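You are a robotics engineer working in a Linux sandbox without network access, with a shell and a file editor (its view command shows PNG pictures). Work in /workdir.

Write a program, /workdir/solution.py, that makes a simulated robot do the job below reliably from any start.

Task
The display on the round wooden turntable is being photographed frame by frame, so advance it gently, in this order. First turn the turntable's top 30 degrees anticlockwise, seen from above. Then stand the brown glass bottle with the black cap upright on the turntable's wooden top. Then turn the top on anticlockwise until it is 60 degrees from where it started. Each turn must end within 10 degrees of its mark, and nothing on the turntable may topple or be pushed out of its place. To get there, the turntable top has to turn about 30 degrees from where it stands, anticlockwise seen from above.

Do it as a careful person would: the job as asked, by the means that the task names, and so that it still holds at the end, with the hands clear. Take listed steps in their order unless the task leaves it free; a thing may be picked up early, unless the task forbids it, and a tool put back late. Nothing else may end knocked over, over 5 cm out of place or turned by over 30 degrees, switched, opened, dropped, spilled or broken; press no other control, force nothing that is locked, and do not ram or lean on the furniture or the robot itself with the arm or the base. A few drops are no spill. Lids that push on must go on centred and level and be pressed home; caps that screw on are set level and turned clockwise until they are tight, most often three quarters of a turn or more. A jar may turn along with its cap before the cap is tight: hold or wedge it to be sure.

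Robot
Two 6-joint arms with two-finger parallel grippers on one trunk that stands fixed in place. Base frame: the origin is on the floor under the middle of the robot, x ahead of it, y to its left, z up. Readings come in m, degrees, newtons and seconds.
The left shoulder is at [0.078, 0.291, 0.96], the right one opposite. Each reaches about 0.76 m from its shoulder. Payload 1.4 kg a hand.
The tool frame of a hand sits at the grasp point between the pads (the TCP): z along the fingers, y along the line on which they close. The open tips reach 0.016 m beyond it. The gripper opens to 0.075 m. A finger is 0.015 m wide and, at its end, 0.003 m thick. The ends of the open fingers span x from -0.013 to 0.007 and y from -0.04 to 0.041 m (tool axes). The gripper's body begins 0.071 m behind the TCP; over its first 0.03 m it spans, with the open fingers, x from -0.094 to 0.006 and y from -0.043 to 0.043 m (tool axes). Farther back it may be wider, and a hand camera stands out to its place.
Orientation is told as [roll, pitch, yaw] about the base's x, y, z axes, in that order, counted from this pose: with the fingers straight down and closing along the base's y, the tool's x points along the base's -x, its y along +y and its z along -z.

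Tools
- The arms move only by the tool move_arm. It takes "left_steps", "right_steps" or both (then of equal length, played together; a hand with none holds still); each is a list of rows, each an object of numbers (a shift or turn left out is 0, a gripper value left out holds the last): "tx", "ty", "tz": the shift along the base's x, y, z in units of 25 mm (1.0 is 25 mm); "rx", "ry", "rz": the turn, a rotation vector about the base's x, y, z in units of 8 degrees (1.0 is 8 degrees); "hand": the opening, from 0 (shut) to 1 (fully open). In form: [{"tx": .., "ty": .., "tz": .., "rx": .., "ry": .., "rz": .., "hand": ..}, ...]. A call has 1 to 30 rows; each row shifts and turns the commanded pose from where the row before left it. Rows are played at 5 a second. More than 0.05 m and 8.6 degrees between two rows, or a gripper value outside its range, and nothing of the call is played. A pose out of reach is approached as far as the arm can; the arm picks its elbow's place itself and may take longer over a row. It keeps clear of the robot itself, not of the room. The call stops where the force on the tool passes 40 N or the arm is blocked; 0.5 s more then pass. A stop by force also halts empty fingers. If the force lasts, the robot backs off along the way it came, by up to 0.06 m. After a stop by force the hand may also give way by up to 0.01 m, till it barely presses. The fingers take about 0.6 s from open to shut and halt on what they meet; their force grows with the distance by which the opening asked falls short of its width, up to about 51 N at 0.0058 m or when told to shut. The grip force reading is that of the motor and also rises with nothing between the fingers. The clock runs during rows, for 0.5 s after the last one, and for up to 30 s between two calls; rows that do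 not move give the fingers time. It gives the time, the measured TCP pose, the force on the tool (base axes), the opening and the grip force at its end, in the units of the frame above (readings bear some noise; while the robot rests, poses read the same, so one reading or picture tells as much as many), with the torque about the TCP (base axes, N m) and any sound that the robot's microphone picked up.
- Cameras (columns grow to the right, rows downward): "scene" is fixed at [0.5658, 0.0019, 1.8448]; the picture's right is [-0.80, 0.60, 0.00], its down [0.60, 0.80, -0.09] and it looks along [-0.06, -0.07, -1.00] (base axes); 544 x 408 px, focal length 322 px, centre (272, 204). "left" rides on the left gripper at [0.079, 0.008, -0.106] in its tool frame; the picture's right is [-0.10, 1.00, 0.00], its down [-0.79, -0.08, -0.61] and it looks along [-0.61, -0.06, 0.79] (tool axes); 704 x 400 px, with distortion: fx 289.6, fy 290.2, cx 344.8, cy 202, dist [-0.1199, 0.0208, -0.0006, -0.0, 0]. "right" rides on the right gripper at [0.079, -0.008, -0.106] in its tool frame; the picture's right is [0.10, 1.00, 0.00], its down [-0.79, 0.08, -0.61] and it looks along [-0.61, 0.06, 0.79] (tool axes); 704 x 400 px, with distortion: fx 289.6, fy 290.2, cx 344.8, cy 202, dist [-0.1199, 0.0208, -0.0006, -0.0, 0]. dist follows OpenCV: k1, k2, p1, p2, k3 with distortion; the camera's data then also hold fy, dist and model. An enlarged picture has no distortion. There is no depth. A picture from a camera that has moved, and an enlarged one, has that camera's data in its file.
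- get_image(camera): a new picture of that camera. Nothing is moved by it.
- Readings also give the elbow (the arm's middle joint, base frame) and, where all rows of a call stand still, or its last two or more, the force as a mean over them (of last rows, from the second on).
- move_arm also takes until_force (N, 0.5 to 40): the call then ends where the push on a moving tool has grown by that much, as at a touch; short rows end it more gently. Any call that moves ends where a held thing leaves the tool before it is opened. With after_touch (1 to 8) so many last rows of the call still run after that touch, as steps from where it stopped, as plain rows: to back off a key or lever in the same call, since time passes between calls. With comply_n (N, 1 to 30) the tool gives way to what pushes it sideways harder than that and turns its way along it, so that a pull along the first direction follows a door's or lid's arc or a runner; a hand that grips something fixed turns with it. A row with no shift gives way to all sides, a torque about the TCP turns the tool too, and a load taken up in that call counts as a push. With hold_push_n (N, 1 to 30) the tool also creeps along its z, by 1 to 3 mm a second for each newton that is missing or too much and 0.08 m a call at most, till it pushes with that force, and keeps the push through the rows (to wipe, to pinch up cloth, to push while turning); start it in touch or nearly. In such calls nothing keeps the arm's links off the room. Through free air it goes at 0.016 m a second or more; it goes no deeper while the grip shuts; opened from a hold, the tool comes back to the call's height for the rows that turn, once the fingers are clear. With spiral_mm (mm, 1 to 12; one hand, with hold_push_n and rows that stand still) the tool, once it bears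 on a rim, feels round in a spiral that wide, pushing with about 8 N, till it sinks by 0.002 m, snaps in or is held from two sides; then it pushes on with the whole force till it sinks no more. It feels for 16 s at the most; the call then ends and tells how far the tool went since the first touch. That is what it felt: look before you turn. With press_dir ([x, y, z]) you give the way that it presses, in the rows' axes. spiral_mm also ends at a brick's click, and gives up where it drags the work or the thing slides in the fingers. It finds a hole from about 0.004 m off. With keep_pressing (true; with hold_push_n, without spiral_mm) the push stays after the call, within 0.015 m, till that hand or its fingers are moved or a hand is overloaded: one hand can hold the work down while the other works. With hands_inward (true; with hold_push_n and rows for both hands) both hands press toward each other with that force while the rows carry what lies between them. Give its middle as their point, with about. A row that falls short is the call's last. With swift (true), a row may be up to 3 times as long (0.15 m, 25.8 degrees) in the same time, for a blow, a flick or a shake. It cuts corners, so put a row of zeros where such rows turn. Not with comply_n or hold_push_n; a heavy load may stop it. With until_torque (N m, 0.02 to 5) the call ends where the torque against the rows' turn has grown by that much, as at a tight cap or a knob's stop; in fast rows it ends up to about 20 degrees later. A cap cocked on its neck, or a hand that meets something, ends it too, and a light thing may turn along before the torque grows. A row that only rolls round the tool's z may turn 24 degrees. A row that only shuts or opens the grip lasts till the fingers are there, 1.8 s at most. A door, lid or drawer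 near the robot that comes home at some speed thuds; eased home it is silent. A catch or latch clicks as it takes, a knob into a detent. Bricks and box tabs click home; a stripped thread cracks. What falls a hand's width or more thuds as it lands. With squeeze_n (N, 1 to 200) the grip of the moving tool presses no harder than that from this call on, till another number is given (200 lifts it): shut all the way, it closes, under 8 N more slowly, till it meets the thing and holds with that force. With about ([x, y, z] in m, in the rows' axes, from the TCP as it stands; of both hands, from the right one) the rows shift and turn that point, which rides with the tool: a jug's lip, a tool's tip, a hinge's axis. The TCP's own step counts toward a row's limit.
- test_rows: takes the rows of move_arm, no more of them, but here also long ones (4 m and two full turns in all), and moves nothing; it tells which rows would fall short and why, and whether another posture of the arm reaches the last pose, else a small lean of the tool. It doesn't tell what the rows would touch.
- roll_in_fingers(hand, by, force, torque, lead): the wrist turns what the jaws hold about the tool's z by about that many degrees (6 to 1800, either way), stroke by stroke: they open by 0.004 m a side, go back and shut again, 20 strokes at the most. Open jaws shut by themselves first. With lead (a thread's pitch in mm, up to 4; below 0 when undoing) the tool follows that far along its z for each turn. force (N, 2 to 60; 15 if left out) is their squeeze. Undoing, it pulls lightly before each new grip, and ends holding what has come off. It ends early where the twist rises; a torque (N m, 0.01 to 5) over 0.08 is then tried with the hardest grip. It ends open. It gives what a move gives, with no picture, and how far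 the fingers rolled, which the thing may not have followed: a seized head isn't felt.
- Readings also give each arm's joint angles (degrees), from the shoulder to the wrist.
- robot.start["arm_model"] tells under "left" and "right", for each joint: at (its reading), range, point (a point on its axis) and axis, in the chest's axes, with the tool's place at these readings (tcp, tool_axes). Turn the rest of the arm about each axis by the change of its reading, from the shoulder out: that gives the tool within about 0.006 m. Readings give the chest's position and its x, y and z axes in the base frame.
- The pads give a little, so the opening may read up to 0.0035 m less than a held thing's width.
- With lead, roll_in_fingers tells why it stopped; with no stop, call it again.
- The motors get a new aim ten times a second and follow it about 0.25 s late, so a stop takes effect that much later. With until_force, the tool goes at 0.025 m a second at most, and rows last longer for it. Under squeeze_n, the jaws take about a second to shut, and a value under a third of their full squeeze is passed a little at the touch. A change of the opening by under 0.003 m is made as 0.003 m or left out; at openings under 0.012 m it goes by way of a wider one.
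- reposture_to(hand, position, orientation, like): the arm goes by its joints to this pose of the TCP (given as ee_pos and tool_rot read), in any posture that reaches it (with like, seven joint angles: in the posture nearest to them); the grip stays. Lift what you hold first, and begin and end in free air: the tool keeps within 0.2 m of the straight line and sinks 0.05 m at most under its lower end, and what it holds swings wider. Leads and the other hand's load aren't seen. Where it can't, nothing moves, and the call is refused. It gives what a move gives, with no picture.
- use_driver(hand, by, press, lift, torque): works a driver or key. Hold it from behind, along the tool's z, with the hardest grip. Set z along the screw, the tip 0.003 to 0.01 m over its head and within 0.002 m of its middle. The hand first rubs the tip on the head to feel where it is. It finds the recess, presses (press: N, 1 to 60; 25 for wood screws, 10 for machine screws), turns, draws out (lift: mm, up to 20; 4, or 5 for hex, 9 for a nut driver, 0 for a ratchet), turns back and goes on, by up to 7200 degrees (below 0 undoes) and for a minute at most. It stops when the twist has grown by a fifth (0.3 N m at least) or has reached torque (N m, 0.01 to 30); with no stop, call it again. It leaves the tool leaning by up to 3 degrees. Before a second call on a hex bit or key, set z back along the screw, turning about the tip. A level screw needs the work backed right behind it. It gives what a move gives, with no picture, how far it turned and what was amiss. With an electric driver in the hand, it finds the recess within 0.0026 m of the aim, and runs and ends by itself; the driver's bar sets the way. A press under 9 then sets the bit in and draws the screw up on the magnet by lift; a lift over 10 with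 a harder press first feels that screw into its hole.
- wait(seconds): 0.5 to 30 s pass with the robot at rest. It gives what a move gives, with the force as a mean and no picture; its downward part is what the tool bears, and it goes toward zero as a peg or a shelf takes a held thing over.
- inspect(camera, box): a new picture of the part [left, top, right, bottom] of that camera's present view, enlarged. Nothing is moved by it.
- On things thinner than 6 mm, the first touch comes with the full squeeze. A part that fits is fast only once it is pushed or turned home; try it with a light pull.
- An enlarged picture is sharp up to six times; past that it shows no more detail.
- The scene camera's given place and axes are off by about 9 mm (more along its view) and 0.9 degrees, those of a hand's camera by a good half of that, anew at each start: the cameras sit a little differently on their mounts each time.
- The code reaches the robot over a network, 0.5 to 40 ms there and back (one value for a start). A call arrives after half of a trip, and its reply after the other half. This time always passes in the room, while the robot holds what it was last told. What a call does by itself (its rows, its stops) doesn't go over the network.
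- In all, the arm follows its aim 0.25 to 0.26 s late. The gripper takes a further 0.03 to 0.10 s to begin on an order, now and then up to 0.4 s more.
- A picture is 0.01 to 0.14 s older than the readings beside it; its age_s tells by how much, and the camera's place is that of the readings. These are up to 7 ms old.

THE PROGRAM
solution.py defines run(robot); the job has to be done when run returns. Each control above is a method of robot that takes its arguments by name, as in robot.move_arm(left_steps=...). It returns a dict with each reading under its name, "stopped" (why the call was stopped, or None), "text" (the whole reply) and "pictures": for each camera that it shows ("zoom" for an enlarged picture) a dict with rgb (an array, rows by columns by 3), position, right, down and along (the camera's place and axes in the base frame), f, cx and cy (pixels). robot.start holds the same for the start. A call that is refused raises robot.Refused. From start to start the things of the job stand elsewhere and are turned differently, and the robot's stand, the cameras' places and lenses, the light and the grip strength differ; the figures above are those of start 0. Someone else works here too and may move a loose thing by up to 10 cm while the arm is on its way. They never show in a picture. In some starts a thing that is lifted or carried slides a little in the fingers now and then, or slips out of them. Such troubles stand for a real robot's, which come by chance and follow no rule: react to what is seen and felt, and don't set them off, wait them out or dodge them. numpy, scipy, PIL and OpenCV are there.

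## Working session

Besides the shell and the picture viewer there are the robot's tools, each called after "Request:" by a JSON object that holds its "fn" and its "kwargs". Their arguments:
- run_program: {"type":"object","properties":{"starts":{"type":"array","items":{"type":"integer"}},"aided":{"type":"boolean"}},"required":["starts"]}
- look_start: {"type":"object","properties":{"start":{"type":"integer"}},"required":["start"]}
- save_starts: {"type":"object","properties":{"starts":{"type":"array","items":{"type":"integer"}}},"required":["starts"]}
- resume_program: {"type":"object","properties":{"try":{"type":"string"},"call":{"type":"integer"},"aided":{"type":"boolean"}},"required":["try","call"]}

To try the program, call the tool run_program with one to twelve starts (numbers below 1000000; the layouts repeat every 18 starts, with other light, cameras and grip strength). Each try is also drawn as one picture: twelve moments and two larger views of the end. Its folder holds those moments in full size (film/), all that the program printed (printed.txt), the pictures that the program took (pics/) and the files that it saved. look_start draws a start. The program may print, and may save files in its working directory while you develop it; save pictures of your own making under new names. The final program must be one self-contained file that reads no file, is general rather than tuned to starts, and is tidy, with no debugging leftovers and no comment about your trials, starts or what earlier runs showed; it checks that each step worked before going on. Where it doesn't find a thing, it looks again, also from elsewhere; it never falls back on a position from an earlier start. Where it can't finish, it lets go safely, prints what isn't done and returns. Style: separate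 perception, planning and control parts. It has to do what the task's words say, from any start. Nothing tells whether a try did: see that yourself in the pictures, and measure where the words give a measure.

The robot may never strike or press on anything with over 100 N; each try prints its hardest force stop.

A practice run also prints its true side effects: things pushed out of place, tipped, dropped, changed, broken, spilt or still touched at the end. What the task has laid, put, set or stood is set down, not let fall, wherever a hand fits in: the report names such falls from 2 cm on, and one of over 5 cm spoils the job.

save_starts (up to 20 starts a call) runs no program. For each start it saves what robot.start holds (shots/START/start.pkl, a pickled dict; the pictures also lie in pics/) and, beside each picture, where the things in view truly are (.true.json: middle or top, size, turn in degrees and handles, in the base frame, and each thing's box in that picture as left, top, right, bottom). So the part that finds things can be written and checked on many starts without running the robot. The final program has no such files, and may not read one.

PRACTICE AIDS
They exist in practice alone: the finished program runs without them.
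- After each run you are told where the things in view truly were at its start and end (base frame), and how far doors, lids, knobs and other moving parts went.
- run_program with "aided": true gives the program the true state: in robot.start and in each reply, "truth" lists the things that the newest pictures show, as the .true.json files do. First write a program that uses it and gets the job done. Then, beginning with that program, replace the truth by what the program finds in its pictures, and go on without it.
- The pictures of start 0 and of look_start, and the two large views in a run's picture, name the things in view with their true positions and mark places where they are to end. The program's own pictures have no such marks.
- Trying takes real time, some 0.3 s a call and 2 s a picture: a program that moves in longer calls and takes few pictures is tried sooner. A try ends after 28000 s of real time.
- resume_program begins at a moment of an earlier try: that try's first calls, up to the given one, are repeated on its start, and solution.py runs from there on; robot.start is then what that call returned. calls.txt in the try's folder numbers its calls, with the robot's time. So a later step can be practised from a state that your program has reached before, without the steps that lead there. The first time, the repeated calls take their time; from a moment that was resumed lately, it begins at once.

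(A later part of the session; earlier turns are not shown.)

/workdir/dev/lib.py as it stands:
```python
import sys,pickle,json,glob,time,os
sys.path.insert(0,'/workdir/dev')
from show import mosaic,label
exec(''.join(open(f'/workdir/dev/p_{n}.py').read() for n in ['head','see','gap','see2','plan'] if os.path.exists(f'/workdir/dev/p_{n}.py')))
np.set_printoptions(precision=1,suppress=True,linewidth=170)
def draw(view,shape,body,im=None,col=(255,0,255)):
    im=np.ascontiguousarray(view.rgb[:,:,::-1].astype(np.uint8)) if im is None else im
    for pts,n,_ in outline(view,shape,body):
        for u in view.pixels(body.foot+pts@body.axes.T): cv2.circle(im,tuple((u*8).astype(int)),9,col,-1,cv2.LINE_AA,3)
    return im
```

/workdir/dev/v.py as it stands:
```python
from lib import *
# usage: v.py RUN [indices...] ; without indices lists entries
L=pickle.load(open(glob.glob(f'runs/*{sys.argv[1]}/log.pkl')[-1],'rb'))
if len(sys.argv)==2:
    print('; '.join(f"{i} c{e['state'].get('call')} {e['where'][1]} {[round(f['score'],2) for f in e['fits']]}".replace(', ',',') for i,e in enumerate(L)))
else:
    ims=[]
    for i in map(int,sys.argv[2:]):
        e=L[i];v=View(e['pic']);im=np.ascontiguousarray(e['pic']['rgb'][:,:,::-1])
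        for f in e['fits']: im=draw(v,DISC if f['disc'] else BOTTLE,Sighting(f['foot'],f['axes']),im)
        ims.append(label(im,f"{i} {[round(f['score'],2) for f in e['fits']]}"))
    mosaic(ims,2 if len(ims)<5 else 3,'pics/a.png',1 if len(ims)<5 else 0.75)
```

Request:
{"fn": "run_program", "kwargs": {"starts": [1,9,10,11,12,13], "aided": true}}

```text
start 1: the program ran to its end; ended at 114 s after 70 calls; force stops 0; side effects: none; picture: runs/017_start1/film.png
truly, at the start (base frame, m): turntable top middle [0.455, -0.481, 0.767], turned to 155.0 degrees (shut 0.0, open 360.0); lemon fragrance bottle middle [0.231, -0.344, 0.79], turned -110.0 degrees; wooden turntable top [0.455, -0.481, 0.776], turned -70.0 degrees; fragrance bottle cap middle [0.231, -0.344, 0.836], turned -110.0 degrees; dropper cap middle [0.392, -0.405, 0.855], turned -112.0 degrees; dye bottle middle [0.392, -0.405, 0.82], turned -112.0 degrees; dropper cap middle [0.371, -0.513, 0.855], turned -84.0 degrees; wax succulent middle [0.434, -0.444, 0.819], turned -161.0 degrees; dropper cap middle [0.49, -0.371, 0.855], turned -175.0 degrees; dye bottle middle [0.371, -0.513, 0.82], turned -84.0 degrees; candle wick middle [0.519, -0.08, 0.805], turned 67.0 degrees; wax succulent middle [0.456, -0.43, 0.819], turned 132.0 degrees; glass measuring jug middle [0.517, -0.074, 0.811], turned -59.0 degrees; probe cover middle [0.571, -0.007, 0.942], turned 125.0 degrees; number two thermometer middle [0.541, -0.064, 0.852], turned 125.0 degrees; wax succulent middle [0.421, -0.485, 0.817], turned -28.0 degrees
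truly, at the end (base frame, m): turntable top middle [0.455, -0.481, 0.767], turned to 213.0 degrees (shut 0.0, open 360.0); lemon fragrance bottle middle [0.342, -0.586, 0.826], turned -163.0 degrees; wooden turntable top [0.455, -0.481, 0.776], turned -12.0 degrees; spray head middle [0.221, -0.686, 0.864], turned 118.0 degrees; fragrance bottle cap middle [0.342, -0.586, 0.872], turned -163.0 degrees; dropper cap middle [0.357, -0.494, 0.855], turned -54.0 degrees; dropper cap middle [0.38, -0.393, 0.855], turned -117.0 degrees; dye bottle middle [0.357, -0.494, 0.82], turned -54.0 degrees; plastic beaker middle [0.129, -0.615, 0.772], turned -40.0 degrees; dye bottle middle [0.38, -0.393, 0.82], turned -117.0 degrees; spray bottle middle [0.216, -0.689, 0.809], turned 118.0 degrees; wax succulent middle [0.412, -0.48, 0.819], turned -103.0 degrees; wax succulent middle [0.412, -0.453, 0.819], turned -170.0 degrees; number four scale middle [0.037, -0.539, 0.75], turned -135.0 degrees; wax leaf middle [0.42, -0.509, 0.815], turned 158.0 degrees; dropper cap middle [0.437, -0.569, 0.855], turned -26.0 degrees
truly, parts that move: turntable top turns from 0 (shut) to 360 (open) degrees: 155 at the start, 153.7 to 216.9 on the way, 213 at the end; number four scale tare button slides from 0 (shut) to 1 (open) mm: -0 at the start, -0 to -0 on the way, -0 at the end; spray trigger turns from 0 (shut) to 22 (open) degrees: -0 at the start, -0 to -0 on the way, -0 at the end
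  c6 surv 0.0 155.0 [-221,137,-36] [-224,137,23]0
   right 105.0 30.0 -47.5 35.0 1.7
  c14 bear True [-4,2,-9]
  c23 surv 28.0 183.1 [-222,137,-36] [-224,137,23]0
   right 0.0 -30.5 -115.5 -168 12.6
  c48 bear True [1,-3,9]
  c55 surv 28.0 182.8 [-150,-33,0] [-150,-34,59]0
   right 130.0 32.0 -59.9 35.0 1.5
  c61 bear True [4,0,1]
  c70 surv 58.0 213.0 [-114,-106,0] [-113,-105,59]0
Done: the top stands at 58.0 degrees with the bottle on it.

start 9: the program ran to its end; ended at 220 s after 120 calls; force stops 3, the hardest at 40 N; side effects: none; picture: runs/017_start9/film.png
truly, at the start (base frame, m): turntable top middle [0.762, -0.069, 0.767], turned to 155.0 degrees (shut 0.0, open 360.0); lemon fragrance bottle middle [0.421, 0.082, 0.79], turned 146.0 degrees; wooden turntable top [0.762, -0.069, 0.776], turned -25.0 degrees; fragrance bottle cap middle [0.421, 0.082, 0.836], turned 146.0 degrees; probe cover middle [0.509, 0.349, 0.942], turned 170.0 degrees; glass measuring jug middle [0.518, 0.263, 0.811], turned -14.0 degrees; number two thermometer middle [0.528, 0.287, 0.852], turned 170.0 degrees; number four scale tare button middle [0.439, -0.373, 0.761], slid to -0.0 (shut 0.0, open 0.001); number two cork trivet middle [0.546, 0.271, 0.745], turned -80.0 degrees; number two scale power button middle [0.428, 0.419, 0.761], slid to -0.0 (shut 0.0, open 0.001); dropper cap middle [0.664, -0.06, 0.855], turned -67.0 degrees; dye bottle middle [0.664, -0.06, 0.82], turned -67.0 degrees; number four scale power button middle [0.439, -0.438, 0.761], slid to -0.0 (shut 0.0, open 0.001); laminated work mat middle [0.542, 0.37, 0.74], turned -90.0 degrees; number four scale middle [0.507, -0.405, 0.75], turned -90.0 degrees; number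 two scale tare button middle [0.43, 0.484, 0.761], slid to -0.0 (shut 0.0, open 0.001)
truly, at the end (base frame, m): turntable top middle [0.762, -0.07, 0.767], turned to 202.7 degrees (shut 0.0, open 360.0); lemon fragrance bottle middle [0.638, -0.129, 0.826], turned 129.0 degrees; probe cover middle [0.509, 0.349, 0.942], turned 170.0 degrees; number two scale tare button middle [0.43, 0.484, 0.761], slid to -0.0 (shut 0.0, open 0.001); number two scale power button middle [0.428, 0.419, 0.761], slid to -0.0 (shut 0.0, open 0.001); checked cloth middle [0.269, -0.565, 0.682], its own corners [[0.352, -0.698, 0.587], [0.344, -0.422, 0.589], [0.249, -0.444, 0.552], [0.264, -0.696, 0.557]], 24% lying open; number four scale power button middle [0.439, -0.438, 0.761], slid to -0.0 (shut 0.0, open 0.001); number four scale tare button middle [0.439, -0.373, 0.761], slid to -0.0 (shut 0.0, open 0.001); rose candle middle [0.435, 0.655, 0.786], turned -155.0 degrees; number two scale middle [0.497, 0.449, 0.75], turned -92.0 degrees; number four thermometer middle [0.545, -0.614, 0.851], turned -38.0 degrees; glass measuring jug middle [0.51, -0.611, 0.811], turned 54.0 degrees; number four scale middle [0.507, -0.405, 0.75], turned -90.0 degrees; laminated work mat middle [0.525, -0.493, 0.74], turned -91.0 degrees
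truly, parts that move: turntable top turns from 0 (shut) to 360 (open) degrees: 155 at the start, 155 to 203.6 on the way, 202.7 at the end; number four scale tare button slides from 0 (shut) to 1 (open) mm: -0 at the start, -0 to -0 on the way, -0 at the end; number two scale power button slides from 0 (shut) to 1 (open) mm: -0 at the start, -0 to -0 on the way, -0 at the end; number four scale power button slides from 0 (shut) to 1 (open) mm: -0 at the start, -0 to -0 on the way, -0 at the end; number two scale tare button slides from 0 (shut) to 1 (open) mm: -0 at the start, -0 to -0 on the way, -0 at the end; spray trigger turns from 0 (shut) to 22 (open) degrees: -0 at the start, -0 to -0 on the way, -0 at the end
: 2, the hardest at 40 N
  c74 stops so far: 3, the hardest at 40 N
  c74 stopped in row 2 (right hand): the force on the tool passed its limit at 40 N (the readings are from after the stop); the commanded pose is now the me
This step is begun anew: the right arm was stopped: stopped in row 2 (right hand): the force on the tool passed its limit at 40 N (the readings are from after the stop); the commanded pose is now the measured one
  c75 stops so far: 3, the hardest at 40 N
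  c76 stops so far: 3, the hardest at 40 N
  c80 surv 48.5 203.6 [-119,-62,0] [-123,-62,59]0
   left 140.0 11.5 -8.0 35.0 1.6
  c82 stops so far: 3, the hardest at 40 N
  c84 stops so far: 3, the hardest at 40 N
  c85 stops so far: 4, the hardest at 40 N
  c85 stopped in row 1 (left hand): the arm was blocked; the commanded pose is now the measured one
This step is begun anew: the left arm was stopped: stopped in row 1 (left hand): the arm was blocked; the commanded pose is now the measured one
  c86 stops so far: 4, the hardest at 40 N
  c87 stops so far: 4, the hardest at 40 N
  c90 surv 48.5 203.6 [-119,-61,0] [-123,-62,59]0
   left 140.0 11.5 -8.0 35.0 1.6
  c92 stops so far: 4, the hardest at 40 N
  c94 stops so far: 4, the hardest at 40 N
  c95 stops so far: 4, the hardest at 40 N
  c95 bear False [-20,12,-26]
This step is begun anew: the fingertips didn't meet the top
  c96 stops so far: 4, the hardest at 40 N
  c97 stops so far: 4, the hardest at 40 N
  c100 surv 47.5 202.7 [-121,-60,0] [-124,-59,59]0
   left 140.0 12.5 -8.1 35.0 1.6
  c102 stops so far: 4, the hardest at 40 N
  c104 left hand out of reach, approached as far as the arm can: row 14 (row 14: the arm is stretched; short by 0.005 m and 0.0 degrees)
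  c104 stops so far: 4, the hardest at 40 N
This step is begun anew: the left arm was stopped: out of reach
  c105 stops so far: 4, the hardest at 40 N
  c106 stops so far: 4, the hardest at 40 N
  c110 surv 47.5 202.7 [-120,-59,0] [-124,-59,59]0
   left 140.0 12.5 -8.1 35.0 1.6
  c112 stops so far: 4, the hardest at 40 N
  c114 left hand out of reach, approached as far as the arm can: row 14 (row 14: the arm is stretched; short by 0.005 m and 0.0 degrees)
  c114 stops so far: 4, the hardest at 40 N
This step is begun anew: the left arm was stopped: out of reach
  c115 stops so far: 4, the hardest at 40 N
  c116 stops so far: 4, the hardest at 40 N
  c120 surv 47.5 202.7 [-120,-59,0] [-124,-59,59]0
Not done: turning the top to 60 degrees (the top stands at 48 degrees).

start 10: the program ran to its end; ended at 129 s after 76 calls; force stops 0; side effects: none; picture: runs/017_start10/film.png
truly, at the start (base frame, m): turntable top middle [0.712, -0.119, 0.767], turned to 155.0 degrees (shut 0.0, open 360.0); lemon fragrance bottle middle [0.38, -0.073, 0.79], turned -68.0 degrees; wooden turntable top [0.712, -0.119, 0.776], turned -25.0 degrees; fragrance bottle cap middle [0.38, -0.073, 0.836], turned -68.0 degrees; probe cover middle [0.459, 0.299, 0.942], turned 170.0 degrees; glass measuring jug middle [0.468, 0.213, 0.811], turned -14.0 degrees; number two thermometer middle [0.478, 0.237, 0.852], turned 170.0 degrees; number four scale tare button middle [0.389, -0.423, 0.761], slid to -0.0 (shut 0.0, open 0.001); number two cork trivet middle [0.496, 0.221, 0.745], turned -80.0 degrees; dropper cap middle [0.614, -0.11, 0.855], turned -67.0 degrees; dye bottle middle [0.614, -0.11, 0.82], turned -67.0 degrees; number four scale middle [0.457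, -0.455, 0.75], turned -90.0 degrees; number two scale power button middle [0.378, 0.369, 0.761], slid to -0.0 (shut 0.0, open 0.001); number four scale power button middle [0.389, -0.488, 0.761], slid to -0.0 (shut 0.0, open 0.001); dropper cap middle [0.675, -0.2, 0.855], turned -39.0 degrees; laminated work mat middle [0.492, 0.32, 0.74], turned -90.0 degrees
truly, at the end (base frame, m): turntable top middle [0.712, -0.119, 0.767], turned to 216.1 degrees (shut 0.0, open 360.0); lemon fragrance bottle middle [0.581, -0.186, 0.826], turned -49.0 degrees; number two scale tare button middle [0.38, 0.434, 0.761], slid to -0.0 (shut 0.0, open 0.001); rose candle middle [0.385, 0.605, 0.786], turned -155.0 degrees; number four scale power button middle [0.389, -0.488, 0.761], slid to -0.0 (shut 0.0, open 0.001); number four scale tare button middle [0.389, -0.423, 0.761], slid to -0.0 (shut 0.0, open 0.001); probe cover middle [0.459, 0.299, 0.942], turned 170.0 degrees; number two scale power button middle [0.378, 0.369, 0.761], slid to -0.0 (shut 0.0, open 0.001); checked cloth middle [0.219, -0.615, 0.682], its own corners [[0.302, -0.748, 0.587], [0.294, -0.472, 0.589], [0.199, -0.494, 0.552], [0.214, -0.746, 0.557]], 24% lying open; number two scale middle [0.447, 0.399, 0.75], turned -92.0 degrees; number four thermometer middle [0.495, -0.664, 0.851], turned -38.0 degrees; number four scale middle [0.457, -0.455, 0.75], turned -90.0 degrees; tealight middle [0.45, 0.58, 0.751], turned 180.0 degrees; glass measuring jug middle [0.46, -0.661, 0.811], turned 54.0 degrees; laminated work mat middle [0.475, -0.543, 0.74], turned -91.0 degrees; probe cover middle [0.546, -0.703, 0.941], turned -38.0 degrees
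truly, parts that move: turntable top turns from 0 (shut) to 360 (open) degrees: 155 at the start, 155 to 216.2 on the way, 216.1 at the end; number four scale tare button slides from 0 (shut) to 1 (open) mm: -0 at the start, -0 to -0 on the way, -0 at the end; number two scale power button slides from 0 (shut) to 1 (open) mm: -0 at the start, -0 to -0 on the way, -0 at the end; number four scale power button slides from 0 (shut) to 1 (open) mm: -0 at the start, -0 to -0 on the way, -0 at the end; number two scale tare button slides from 0 (shut) to 1 (open) mm: -0 at the start, -0 to -0 on the way, -0 at the end; spray trigger turns from 0 (shut) to 22 (open) degrees: -0 at the start, -0 to -0 on the way, -0 at the end
  c5 surv 0.0 155.0 [-331,47,-36] [-332,46,23]0
   right 205.0 30.0 8.8 35.0 0.8
  c15 bear True [2,1,0]
  c23 surv 28.5 183.4 [-330,47,-36] [-332,46,23]0
   right 38.0 20.3 6.0 177 7.4
  c52 bear True [2,0,-4]
  c59 surv 28.5 183.5 [-146,12,0] [-146,14,59]0
   right 220.0 31.5 5.4 35.0 1.6
  c67 bear True [-3,-2,-8]
  c76 surv 61.0 216.1 [-130,-68,0] [-131,-67,59]0
Done: the top stands at 61.0 degrees with the bottle on it.

start 11: the program ran to its end; ended at 127 s after 76 calls; force stops 0; side effects: none; picture: runs/017_start11/film.png
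truly, at the start (base frame, m): turntable top middle [0.662, -0.069, 0.767], turned to 155.0 degrees (shut 0.0, open 360.0); lemon fragrance bottle middle [0.38, -0.025, 0.79], turned -48.0 degrees; wooden turntable top [0.662, -0.069, 0.776], turned -25.0 degrees; number four scale power button middle [0.339, -0.438, 0.761], slid to -0.0 (shut 0.0, open 0.001); number four scale tare button middle [0.339, -0.373, 0.761], slid to -0.0 (shut 0.0, open 0.001); fragrance bottle cap middle [0.38, -0.025, 0.836], turned -48.0 degrees; number four thermometer middle [0.445, -0.614, 0.851], turned -38.0 degrees; glass measuring jug middle [0.41, -0.611, 0.811], turned 54.0 degrees; number four scale middle [0.407, -0.405, 0.75], turned -90.0 degrees; laminated work mat middle [0.425, -0.493, 0.74], turned -91.0 degrees; number four cork trivet middle [0.428, -0.585, 0.745], turned 20.0 degrees; probe cover middle [0.496, -0.653, 0.941], turned -38.0 degrees; checked cloth middle [0.169, -0.565, 0.682], its own corners [[0.252, -0.698, 0.587], [0.244, -0.422, 0.589], [0.149, -0.444, 0.552], [0.164, -0.696, 0.557]], 24% lying open; probe cover middle [0.409, 0.349, 0.942], turned 170.0 degrees; plastic beaker middle [0.526, -0.394, 0.772], turned 5.0 degrees; candle glass middle [0.537, -0.47, 0.786], turned -60.0 degrees
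truly, at the end (base frame, m): turntable top middle [0.662, -0.069, 0.767], turned to 217.3 degrees (shut 0.0, open 360.0); lemon fragrance bottle middle [0.529, -0.154, 0.826], turned -59.0 degrees; probe cover middle [0.409, 0.349, 0.942], turned 170.0 degrees; number two scale tare button middle [0.33, 0.484, 0.761], slid to -0.0 (shut 0.0, open 0.001); number four scale power button middle [0.339, -0.438, 0.761], slid to -0.0 (shut 0.0, open 0.001); number two scale power button middle [0.328, 0.419, 0.761], slid to -0.0 (shut 0.0, open 0.001); number four scale tare button middle [0.339, -0.373, 0.761], slid to -0.0 (shut 0.0, open 0.001); number four thermometer middle [0.445, -0.614, 0.851], turned -38.0 degrees; glass measuring jug middle [0.41, -0.611, 0.811], turned 54.0 degrees; candle wick middle [0.415, -0.602, 0.798], turned 123.0 degrees; checked cloth middle [0.169, -0.565, 0.682], its own corners [[0.252, -0.698, 0.587], [0.244, -0.422, 0.589], [0.149, -0.444, 0.552], [0.164, -0.696, 0.557]], 24% lying open; number two scale middle [0.397, 0.449, 0.75], turned -92.0 degrees; number four scale middle [0.407, -0.405, 0.75], turned -90.0 degrees; probe cover middle [0.496, -0.653, 0.941], turned -38.0 degrees; laminated work mat middle [0.425, -0.493, 0.74], turned -91.0 degrees; tealight middle [0.4, 0.63, 0.751], turned 180.0 degrees
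truly, parts that move: turntable top turns from 0 (shut) to 360 (open) degrees: 155 at the start, 155 to 217.3 on the way, 217.3 at the end; number four scale power button slides from 0 (shut) to 1 (open) mm: -0 at the start, -0 to -0 on the way, -0 at the end; number four scale tare button slides from 0 (shut) to 1 (open) mm: -0 at the start, -0 to -0 on the way, -0 at the end; number two scale tare button slides from 0 (shut) to 1 (open) mm: -0 at the start, -0 to -0 on the way, -0 at the end; number two scale power button slides from 0 (shut) to 1 (open) mm: -0 at the start, -0 to -0 on the way, -0 at the end; spray trigger turns from 0 (shut) to 22 (open) degrees: -0 at the start, -0 to -0 on the way, -0 at the end
  c5 surv 0.0 155.0 [-281,43,-36] [-282,44,23]0
   right 210.0 30.0 12.9 35.0 0.8
  c13 bear True [10,2,4]
  c22 surv 30.5 185.4 [-280,43,-36] [-282,44,23]0
   right 45.0 41.0 -2.9 180 6.1
  c52 bear True [5,3,-2]
  c59 surv 30.5 185.3 [-155,-1,0] [-157,-2,59]0
   right 230.0 29.5 8.3 35.0 1.1
  c67 bear True [5,0,-1]
  c76 surv 62.5 217.3 [-129,-84,0] [-133,-85,59]0
Done: the top stands at 62.5 degrees with the bottle on it.

start 12: the program ran to its end; ended at 142 s after 83 calls; force stops 0; side effects: dye mint tipped; dye mint was pushed out of place; picture: runs/017_start12/film.png
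truly, at the start (base frame, m): turntable top middle [0.712, -0.069, 0.767], turned to 155.0 degrees (shut 0.0, open 360.0); lemon fragrance bottle middle [0.403, 0.08, 0.79], turned 154.0 degrees; fragrance bottle cap middle [0.403, 0.08, 0.836], turned 154.0 degrees; probe cover middle [0.459, 0.349, 0.942], turned 170.0 degrees; number four scale power button middle [0.39, -0.438, 0.761], slid to -0.0 (shut 0.0, open 0.001); number four scale tare button middle [0.39, -0.373, 0.761], slid to -0.0 (shut 0.0, open 0.001); candle wick middle [0.473, 0.26, 0.805], turned 112.0 degrees; glass measuring jug middle [0.468, 0.264, 0.811], turned -14.0 degrees; number two thermometer middle [0.478, 0.287, 0.852], turned 170.0 degrees; number four scale middle [0.458, -0.405, 0.75], turned -90.0 degrees; number four thermometer middle [0.496, -0.613, 0.851], turned -38.0 degrees; glass measuring jug middle [0.461, -0.611, 0.811], turned 54.0 degrees; laminated work mat middle [0.475, -0.493, 0.74], turned -91.0 degrees; checked cloth middle [0.219, -0.565, 0.682], its own corners [[0.302, -0.698, 0.587], [0.294, -0.422, 0.589], [0.199, -0.444, 0.552], [0.214, -0.696, 0.557]], 24% lying open; number two cork trivet middle [0.496, 0.271, 0.745], turned -80.0 degrees; probe cover middle [0.547, -0.653, 0.941], turned -38.0 degrees
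truly, at the end (base frame, m): turntable top middle [0.712, -0.069, 0.767], turned to 214.2 degrees (shut 0.0, open 360.0); lemon fragrance bottle middle [0.604, -0.135, 0.826], turned 160.0 degrees; wooden turntable top [0.712, -0.069, 0.776], turned 34.0 degrees; number four scale power button middle [0.39, -0.438, 0.761], slid to -0.0 (shut 0.0, open 0.001); number four scale tare button middle [0.39, -0.373, 0.761], slid to -0.0 (shut 0.0, open 0.001); checked cloth middle [0.219, -0.565, 0.682], its own corners [[0.302, -0.698, 0.587], [0.294, -0.422, 0.589], [0.199, -0.444, 0.552], [0.214, -0.696, 0.557]], 24% lying open; number four thermometer middle [0.496, -0.613, 0.851], turned -38.0 degrees; glass measuring jug middle [0.461, -0.611, 0.811], turned 54.0 degrees; number four scale middle [0.458, -0.405, 0.75], turned -90.0 degrees; laminated work mat middle [0.475, -0.493, 0.74], turned -91.0 degrees; number four cork trivet middle [0.478, -0.585, 0.745], turned 20.0 degrees; glass measuring jug middle [0.468, 0.264, 0.811], turned -14.0 degrees; laminated work mat middle [0.492, 0.37, 0.74], turned -90.0 degrees; candle wick middle [0.473, 0.26, 0.804], turned 112.0 degrees; number two thermometer middle [0.478, 0.287, 0.852], turned 170.0 degrees
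truly, parts that move: turntable top turns from 0 (shut) to 360 (open) degrees: 155 at the start, 155 to 214.2 on the way, 214.2 at the end; number four scale power button slides from 0 (shut) to 1 (open) mm: -0 at the start, -0 to -0 on the way, -0 at the end; number four scale tare button slides from 0 (shut) to 1 (open) mm: -0 at the start, -0 to -0 on the way, -0 at the end; number two scale tare button slides from 0 (shut) to 1 (open) mm: -0 at the start, -0 to -0 on the way, -0 at the end; number two scale power button slides from 0 (shut) to 1 (open) mm: -0 at the start, -0 to -0 on the way, -0 at the end; spray trigger turns from 0 (shut) to 22 (open) degrees: -0 at the start, -0 to -0 on the way, -0 at the end
  c7 surv 0.0 155.0 [-307,152,-36] [-309,149,23]0
   right 205.0 30.0 12.3 35.0 0.8
  c14 bear True [4,2,3]
  c23 surv 30.0 185.0 [-309,150,-36] [-309,149,23]0
   right 38.0 33.1 9.8 177 8.3
  c58 bear True [10,3,12]
  c65 surv 29.5 184.8 [-126,-6,0] [-126,-5,59]0
   left 120.0 30.5 -6.7 35.0 1.2
  c74 bear True [-1,-2,-5]
  c83 surv 59.0 214.2 [-109,-67,0] [-108,-66,59]0
Done: the top stands at 59.0 degrees with the bottle on it.

start 13: the program ran to its end; ended at 205 s after 113 calls; force stops 0; side effects: none; picture: runs/017_start13/film.png
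truly, at the start (base frame, m): turntable top middle [0.762, -0.019, 0.767], turned to 155.0 degrees (shut 0.0, open 360.0); lemon fragrance bottle middle [0.411, 0.034, 0.79], turned -157.0 degrees; wooden turntable top [0.762, -0.019, 0.776], turned -25.0 degrees; fragrance bottle cap middle [0.411, 0.034, 0.836], turned -157.0 degrees; candle wick middle [0.523, 0.31, 0.805], turned 112.0 degrees; glass measuring jug middle [0.518, 0.313, 0.811], turned -14.0 degrees; number two thermometer middle [0.528, 0.337, 0.852], turned 170.0 degrees; number four scale tare button middle [0.439, -0.323, 0.761], slid to -0.0 (shut 0.0, open 0.001); number two cork trivet middle [0.546, 0.321, 0.745], turned -80.0 degrees; number two scale power button middle [0.428, 0.469, 0.761], slid to -0.0 (shut 0.0, open 0.001); number four scale power button middle [0.439, -0.388, 0.761], slid to -0.0 (shut 0.0, open 0.001); number four scale middle [0.507, -0.355, 0.75], turned -90.0 degrees; laminated work mat middle [0.542, 0.42, 0.74], turned -90.0 degrees; dropper cap middle [0.664, -0.01, 0.855], turned -67.0 degrees; number two scale middle [0.497, 0.499, 0.75], turned -92.0 degrees; number two scale tare button middle [0.43, 0.534, 0.761], slid to -0.0 (shut 0.0, open 0.001)
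truly, at the end (base frame, m): turntable top middle [0.762, -0.019, 0.767], turned to 184.9 degrees (shut 0.0, open 360.0); lemon fragrance bottle middle [0.604, -0.025, 0.826], turned -136.0 degrees; wooden turntable top [0.762, -0.019, 0.776], turned 5.0 degrees; checked cloth middle [0.269, -0.515, 0.682], its own corners [[0.352, -0.648, 0.587], [0.344, -0.372, 0.589], [0.249, -0.394, 0.552], [0.264, -0.646, 0.557]], 24% lying open; number two scale power button middle [0.428, 0.469, 0.761], slid to -0.0 (shut 0.0, open 0.001); number four scale power button middle [0.439, -0.388, 0.761], slid to -0.0 (shut 0.0, open 0.001); number four scale tare button middle [0.439, -0.323, 0.761], slid to -0.0 (shut 0.0, open 0.001); number four thermometer middle [0.545, -0.564, 0.851], turned -38.0 degrees; glass measuring jug middle [0.51, -0.561, 0.811], turned 54.0 degrees; candle wick middle [0.515, -0.552, 0.798], turned 123.0 degrees; number two scale middle [0.497, 0.499, 0.75], turned -92.0 degrees; probe cover middle [0.596, -0.603, 0.941], turned -38.0 degrees
truly, parts that move: turntable top turns from 0 (shut) to 360 (open) degrees: 155 at the start, 155 to 186.9 on the way, 184.9 at the end; number four scale tare button slides from 0 (shut) to 1 (open) mm: -0 at the start, -0 to -0 on the way, -0 at the end; number two scale power button slides from 0 (shut) to 1 (open) mm: -0 at the start, -0 to -0 on the way, -0 at the end; number four scale power button slides from 0 (shut) to 1 (open) mm: -0 at the start, -0 to -0 on the way, -0 at the end; number two scale tare button slides from 0 (shut) to 1 (open) mm: -0 at the start, -0 to -0 on the way, -0 at the end; spray trigger turns from 0 (shut) to 22 (open) degrees: -0 at the start, -0 to -0 on the way, -0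 at the end
  c7 surv 0.0 155.0 [-351,50,-36] [-351,53,23]0
   right 205.0 30.0 18.0 35.0 1.0
  c17 bear True [3,1,6]
  c25 surv 29.5 184.6 [-351,50,-36] [-351,53,23]0
   left 45.0 -22.2 -0.2 -177 8.1
  c56 bear True [2,-2,-3]
  c63 surv 29.5 184.9 [-155,-8,0] [-158,-6,59]0
   left 125.0 30.5 0.3 35.0 1.8
  c67 left hand out of reach, approached as far as the arm can: row 16 (row 16: the arm is stretched; short by 0.009 m and 0.0 degrees)
This step is begun anew: the left arm was stopped: out of reach
  c73 surv 29.5 184.9 [-156,-7,0] [-158,-6,59]0
   left 125.0 30.5 0.2 35.0 2.0
  c77 left hand out of reach, approached as far as the arm can: row 16 (row 16: the arm is stretched; short by 0.012 m and 0.0 degrees)
This step is begun anew: the left arm was stopped: out of reach
  c83 surv 30.0 184.9 [-155,-8,0] [-158,-6,59]0
   left 125.0 30.0 0.3 35.0 1.9
  c87 left hand out of reach, approached as far as the arm can: row 15 (row 15: the arm is stretched; short by 0.003 m and 0.0 degrees)
This step is begun anew: the left arm was stopped: out of reach
  c93 surv 29.5 184.9 [-156,-8,0] [-158,-6,59]0
   left 125.0 30.5 0.3 35.0 2.0
  c97 left hand out of reach, approached as far as the arm can: row 16 (row 16: the arm is stretched; short by 0.013 m and 0.0 degrees)
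This step is begun anew: the left arm was stopped: out of reach
  c103 surv 30.0 184.9 [-155,-8,0] [-158,-6,59]0
   left 125.0 30.0 0.3 35.0 1.9
  c107 left hand out of reach, approached as far as the arm can: row 16 (row 16: the arm is stretched; short by 0.012 m and 0.0 degrees)
This step is begun anew: the left arm was stopped: out of reach
  c113 surv 29.5 184.9 [-156,-7,0] [-158,-6,59]0
Not done: turning the top to 60 degrees (the top stands at 30 degrees).
```

```bash
cd /workdir && grep -v "stops so far" runs/017_start9/printed.txt | head -14 | cut -c1-170; python3 dev/v.py 017_start9 | cut -c1-900; cat runs/017_start12/holds.txt; python3 dev/v.py 017_start12
```

```text
  c5 surv 0.0 155.0 [-336,151,-36] [-341,151,23]0
   right 205.0 30.0 11.6 35.0 0.8
  c12 bear True [6,4,7]
  c21 surv 27.5 182.5 [-336,151,-36] [-341,151,23]0
   right 45.0 32.5 -6.7 177 7.6
  c53 stopped in row 2 (right hand): the force on the tool passed its limit at 40 N (the readings are from after the stop); the commanded pose is now the me
This step is begun anew: the right arm was stopped: stopped in row 2 (right hand): the force on the tool passed its limit at 40 N (the readings are from after the stop); 
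  c55 bear True [-4,0,3]
  c58 stopped in row 10 (right hand): the force on the tool passed its limit at 40 N (the readings are from after the stop); the commanded pose is now the m
  c62 surv 27.0 181.8 [-133,-11,0] [-137,-12,59]0
   right 215.0 33.0 28.9 35.0 3.5
  c71 bear True [-6,0,5]
  c72 right hand out of reach, approached as far as the arm can: row 18 (row 18: the arm is stretched; short by 0.004 m and 0.0 degrees)
  c74 stopped in row 2 (right hand): the force on the tool passed its limit at 40 N (the readings are from after the stop); the commanded pose is now the me
0 c3 survey [0.64,0.32,0.31,0.32]; 1 c4 close_up [0.76,0.16,0.18,0.13,0.13]; 2 c5 close_up [0.55]; 3 c8 look [0.82]; 4 c19 survey [0.64,0.32,0.3,0.33]; 5 c20 close_up [0.82,0.15,0.07,0.13,0.12]; 6 c21 close_up [0.54]; 7 c24 look [0.7]; 8 c27 look [0.76]; 9 c33 look [0.39]; 10 c38 look [0.36]; 11 c42 look [0.41]; 12 c45 look [0.64]; 13 c46 look [0.38]; 14 c52 look [0.33]; 15 c60 survey [0.86,0.31,0.31,0.27]; 16 c61 close_up [0.81,0.64,0.16,0.07,0.13]; 17 c62 close_up [0.57]; 18 c65 look [0.89]; 19 c78 survey [0.85,0.32,0.31,0.32]; 20 c79 close_up [0.78,0.64,0.15,0.17,0.12]; 21 c80 close_up [0.58]; 22 c83 look [0.79]; 23 c88 survey [0.85,0.32,0.33,0.3]; 24 c89 close_up [0.8,0.66,0.17,0.07,0.14]; 25 c90 close_up [0.61]; 26 c93 look [0.8]; 27 c98 survey [0.87,0.32,0.31,0.33]; 28 c99 close_up [0.81,0.63,0.1,0.07,0.13]; 29 c100 close_up [0.59]; 30 c103 look [0.79]; 31 c108 survey [0.86,0.32,0.
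43 0.0433 [-1,-3,2] -45.6 -3.4 0.35 [-307,146,24]2 [-300,164,36]
47 0.0431 [0,-3,2] -45.9 -2.3 0.44 [-271,-9,52]2 [-257,0,62]
51 0.0431 [0,-3,1] -45.4 -4.4 0.44 [-273,-11,79]2 [-259,-3,90]
55 0.0431 [1,-3,3] -41.7 -2.8 0.49 [-130,-6,83]2 [-115,1,94]
0 c3 survey [0.97,0.39,0.11,0.37]; 1 c4 close_up [0.51,0.17,0.19,0.1,0.16]; 2 c5 close_up [0.15]; 3 c6 close_up [0.06]; 4 c7 close_up [0.46]; 5 c10 look [0.85]; 6 c21 survey [0.97,0.39,0.11,0.37]; 7 c22 close_up [0.54,0.19,0.19,0.1,0.12]; 8 c23 close_up [0.44]; 9 c26 look [0.69]; 10 c30 look [0.67]; 11 c36 look [0.4]; 12 c43 look [0.35]; 13 c47 look [0.44]; 14 c50 look [0.58]; 15 c51 look [0.44]; 16 c55 look [0.49]; 17 c63 survey [0.78,0.39,0.11,0.36]; 18 c64 close_up [0.61,0.55,0.19,0.1,0.24]; 19 c65 close_up [0.5]; 20 c68 look [0.79]; 21 c81 survey [0.76,0.4,0.11,0.36]; 22 c82 close_up [0.56,0.62,0.19,0.1,0.08]; 23 c83 close_up [0.5]
```

```bash
cd /workdir; ls dev runs | head -100; cat dev/build.sh; cat dev/p_head.py dev/p_see.py dev/p_gap.py
```

```text
dev:
base.py
build.sh
cam.py
kin.py
lib.py
p_aid.py
p_ctl.py
p_dbg.py
p_gap.py
p_head.py
p_job.py
p_job0.py
p_plan.py
p_res.py
p_see.py
p_see2.py
res.sh
show.py
t1.py
t2.py
t3.py
t4.py
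t5.py
t6.py
t7.py
t8.py
t9.py
v.py

runs:
002_start7
003_start0
004_start0
005_start2
006_start1
006_start2
006_start5
007_start5
008_start5
009_start5
011_start0
011_start3
012_start1
012_start4
012_start6
012_start7
012_start8
012_start9
013_start9
014_start1
015_start1
016_start1
017_start1
017_start10
017_start11
017_start12
017_start13
017_start9
#!/bin/sh
cd /workdir/dev
cat p_head.py p_see.py p_gap.py p_see2.py p_plan.py p_ctl.py p_job.py > ../solution.py
[ "$1" = dbg ] && cat p_dbg.py >> ../solution.py
python3 -m py_compile ../solution.py; wc -l ../solution.py
"""Advance a turntable by 30 degrees, stand a bottle on it, and advance it to 60 degrees."""
from contextlib import suppress
from dataclasses import dataclass, field, replace

import cv2
import numpy as np
from scipy import ndimage
from scipy.spatial.transform import Rotation

# The job (degrees).
FIRST_MARK, SECOND_MARK = 30.0, 60.0
MARK_AIM, MARK_LIMIT = 4.5, 8.5

# Sizes of the things (m). A profile lists (radius, height over the foot) of a round body.
TABLE_Z = 0.740
TOP_Z = 0.776
DISC_RADIUS = 0.190
DISPLAY_HEIGHT = 0.096
STAND_TIERS = ((0.093, 0.055), (0.072, 0.145), (0.045, 0.215))
BOTTLE_RADIUS, BOTTLE_HEIGHT = 0.0235, 0.104

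UP = np.array([0.0, 0.0, 1.0])
FINGERS_DOWN = np.diag([-1.0, 1.0, -1.0])


class Trouble(Exception):
    """A step that could not be done."""


def level(degrees):
    """Level unit vector(s) at the given bearing."""
    a = np.radians(degrees)
    return np.stack([np.cos(a), np.sin(a), np.zeros_like(a)], axis=-1)


def bearing(v):
    return np.degrees(np.arctan2(v[..., 1], v[..., 0]))


def flat_norm(v):
    return np.hypot(v[..., 0], v[..., 1])


def wrap(degrees):
    return (degrees + 180.0) % 360.0 - 180.0


def spin(v, degrees):
    """Vector(s) turned about the vertical."""
    c, s = np.cos(np.radians(degrees)), np.sin(np.radians(degrees))
    x, y = c * v[..., 0] - s * v[..., 1], s * v[..., 0] + c * v[..., 1]
    return np.stack([x, y, v[..., 2] + np.zeros_like(x)], axis=-1)


def tool_axes(heading, tilt):
    """Tool axes, as columns, with the fingers raised by tilt from straight down toward heading."""
    heading, tilt = np.broadcast_arrays(heading, tilt)
    turn = Rotation.from_euler("ZY", np.stack([heading, -tilt], -1).reshape(-1, 2), degrees=True)
    return (turn.as_matrix() @ FINGERS_DOWN).reshape(heading.shape + (3, 3))


def axes_from_reading(roll_pitch_yaw):
    return Rotation.from_euler("xyz", roll_pitch_yaw, degrees=True).as_matrix() @ FINGERS_DOWN


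# ======================================================================================
# Perception
# ======================================================================================

YELLOW, RED, LIGHT = range(3)
DISC_SEEN, BOTTLE_SEEN, GRAIN_SEEN = 0.35, 0.22, 0.35    # least scores that count as a find


class View:
    """A picture with its camera. Its features are yellowness, redness and log brightness."""

    def __init__(self, picture):
        self.position = np.array(picture["position"], float)
        self.axes = np.array([picture["right"], picture["down"], picture["along"]], float).T
        self.focal = np.array([picture["f"], picture.get("fy", picture["f"])])
        self.middle = np.array([picture["cx"], picture["cy"]]) - 0.5
        self.distortion = np.array(picture.get("dist", np.zeros(5)), float)
        self.rgb = cv2.GaussianBlur(picture["rgb"].astype(np.float32), (0, 0), 0.8)
        self.size = np.array(self.rgb.shape[1::-1])
        red, green, blue = self.rgb.transpose(2, 0, 1)
        grey = self.rgb.mean(2)
        self.features = np.dstack([((red + green) / 2 - blue) / (grey + 20), (red - green) / (red + green + 30),
                                   np.log(grey + 10)])

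    def ideal(self, points):
        local = (points - self.position) @ self.axes
        return local[..., :2] / np.maximum(local[..., 2:], 1e-3)

    def pixels(self, points):
        xy = self.ideal(points)
        k1, k2, p1, p2, k3 = self.distortion
        x, y = xy[..., 0], xy[..., 1]
        r2 = np.minimum(x * x + y * y, 3.0)
        radial = 1 + r2 * (k1 + r2 * (k2 + r2 * k3))
        bent = np.stack([x * radial + p2 * (r2 + 2 * x * x), y * radial + p1 * (r2 + 2 * y * y)], axis=-1)
        return np.clip(self.middle + self.focal * bent, -9999, 9999)

    def shows(self, pixels, margin=0):
        return ((pixels >= margin) & (pixels <= self.size - 1 - margin)).all(-1)

    def sample(self, pixels):
        """Features at a two-dimensional array of pixels; NaN outside the picture."""
        return cv2.remap(self.features, pixels.astype(np.float32), None, cv2.INTER_LINEAR, borderValue=(np.nan,) * 3)

    def at(self, points):
        return self.sample(self.pixels(points))

    def pixel_size(self, point):
        return np.linalg.norm(point - self.position) / self.focal[0]


def wood_edge(inside, outside):
    step = inside - outside
    shaded = np.clip(step[..., LIGHT] / 0.5, 0, 1) * (step[..., YELLOW] > 0)
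    return np.clip(np.tanh(step[..., YELLOW] / 0.06) + 0.4 * shaded, -0.3, 1.2) * (outside[..., LIGHT] > 3.0)


def glass_edge(inside, outside):
    tint_in, tint_out = (np.minimum(side[..., YELLOW] + side[..., RED], 0.55) for side in (inside, outside))
    return np.clip((tint_in - tint_out) / 0.3, -0.3, 1) * (inside[..., RED] > 0.04)


def cap_edge(inside, outside):
    lighter = np.maximum(outside[..., LIGHT], 4.0) - np.maximum(inside[..., LIGHT], 4.0)
    redder = outside[..., RED] - inside[..., RED]
    return np.clip(np.maximum(lighter / 0.6, redder / 0.17), -0.3, 1) * (inside[..., RED] < 0.13)


# A shape lists its convex parts, the foremost last: (radius, height) pairs, edge samples, the edge's look.
DISC = [([(0.188, -0.018), (0.191, -0.015), (0.191, -0.003), (0.188, 0.0)], 120, wood_edge)]
BOTTLE = [([(0.0215, 0.0), (0.0235, 0.003), (0.0235, 0.058)], 70, glass_edge),
          ([(0.0235, 0.058), (0.0235, 0.064), (0.021, 0.070), (0.012, 0.082)], 60, glass_edge),
          ([(0.014, 0.087), (0.014, 0.104)], 45, cap_edge)]


@dataclass
class Sighting:
    """A round body as fitted to a picture."""

    foot: np.ndarray
    axes: np.ndarray = field(default_factory=lambda: np.eye(3))
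    score: float = 0.0

    def point(self, height):
        return self.foot + height * self.axes[:, 2]

    def lean(self):
        return np.degrees(np.arccos(np.clip(self.axes[2, 2], -1, 1)))

    def seen_from(self, place, axes):
        return Sighting((self.foot - place) @ axes, axes.T @ self.axes, self.score)

    def carried_by(self, place, axes):
        return Sighting(place + axes @ self.foot, axes @ self.axes, self.score)


def outline(view, shape, body):
    """For each part, points of its visible outline (in the body's frame) and their normals in the picture."""
    parts, hulls = [], []
    ring = level(np.arange(0.0, 360, 4))
    for profile, count, edge in shape[::-1]:
        points = np.vstack([radius * ring + height * UP for radius, height in profile])
        flat = view.ideal(body.foot + points @ body.axes.T).astype(np.float32)
        loop = cv2.convexHull(flat, returnPoints=False).ravel()
        loop = np.r_[loop, loop[0]]
        pixels = view.pixels(body.foot + points[loop] @ body.axes.T)
        shown = view.shows(pixels, -20)
        walked = np.r_[0, np.cumsum(np.linalg.norm(np.diff(pixels, axis=0), axis=1) * (shown[1:] & shown[:-1]) + 1e-6)]
        stops = np.linspace(0, walked[-1], count + 2)[1:-1]
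        points = np.stack([np.interp(stops, walked, points[loop, i]) for i in range(3)], axis=1)
        tangents = np.diff(pixels, axis=0)[np.searchsorted(walked, stops) - 1]
        normals = tangents[:, ::-1] * [1, -1] / (np.linalg.norm(tangents, axis=1, keepdims=True) + 1e-9)
        clear = np.array([all(cv2.pointPolygonTest(hull, p.tolist(), False) < 0 for hull in hulls)
                          for p in view.ideal(body.foot + points @ body.axes.T)])
        if clear.any():
            parts.append((points[clear], normals[clear], edge))
        hulls.append(flat[loop])
    return parts


def fit_outline(view, shape, guess, shift, turn=(0.0, 0.0, 0.0), pivot=None, searches=1):
    """Fit a shape to a picture by shrinking random searches around a guess.

    shift (m) and turn (degrees, about the pivot) tell how far the guess may be off in the base axes.
    """
    spread = np.r_[shift, np.radians(turn)]
    pivot = guess.foot if pivot is None else pivot
    random = np.random.default_rng(0)
    girth = shape[0][0][1][0] / view.pixel_size(guess.foot)
    widest = np.clip(max(shift) / view.pixel_size(guess.foot), 2.0, np.clip(0.45 * girth, 2.0, 20.0))

    def bodies(offsets):
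        turns = Rotation.from_rotvec(offsets[:, 3:] * spread[3:]).as_matrix()
        return pivot + offsets[:, :3] * spread[:3] + turns @ (guess.foot - pivot), turns @ guess.axes

    def scores(offsets, around, reach):
        feet, axes = bodies(offsets)
        edges = []
        for points, normals, edge in outline(view, shape, around):
            pixels = view.pixels(feet[:, None] + points @ axes.transpose(0, 2, 1))
            edges.append(edge(view.sample(pixels - reach * normals), view.sample(pixels + reach * normals)))
        return np.nan_to_num(np.hstack(edges)).mean(1)

    def search():
        mean, scatter, body = np.zeros(6), np.eye(6), guess
        for number, reach in enumerate(np.geomspace(widest, 1.5, 18)):
            offsets = random.multivariate_normal(mean, scatter, 500 if number else 2500)
            merit = scores(offsets, body, reach) - 0.004 * (offsets ** 2).sum(1)
            elite = offsets[np.argsort(merit)[-50:]]
            scatter = 0.75 * np.cov(elite.T) + 0.25 * scatter + 1e-9 * np.eye(6)
            mean = elite.mean(0)
            body = Sighting(*(part[0] for part in bodies(mean[None])))
        return replace(body, score=float(scores(mean[None], body, 2.5)[0]))

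    return max((search() for _ in range(searches)), key=lambda body: body.score)

class GapMap:
    """Signed distance to the marked cells of a square map that is centred on the turntable."""

    def __init__(self, marked, cell):
        self.cell, self.middle = cell, (len(marked) - 1) / 2
        if marked.any():
            self.gaps = cell * (ndimage.distance_transform_edt(~marked) - ndimage.distance_transform_edt(marked))
        else:
            self.gaps = np.ones(marked.shape)

    def at(self, points):
        index = np.stack([points[..., 1], points[..., 0]]) / self.cell + self.middle
        return ndimage.map_coordinates(self.gaps, index, order=1, mode="nearest")


def square_grid(half, cell):
    """Level grid of points around the origin; columns run along x and rows along y."""
    line = cell * np.arange(-round(half / cell), round(half / cell) + 1)
    x, y = np.meshgrid(line, line)
    return np.stack([x, y, np.zeros_like(x)], axis=-1)
```

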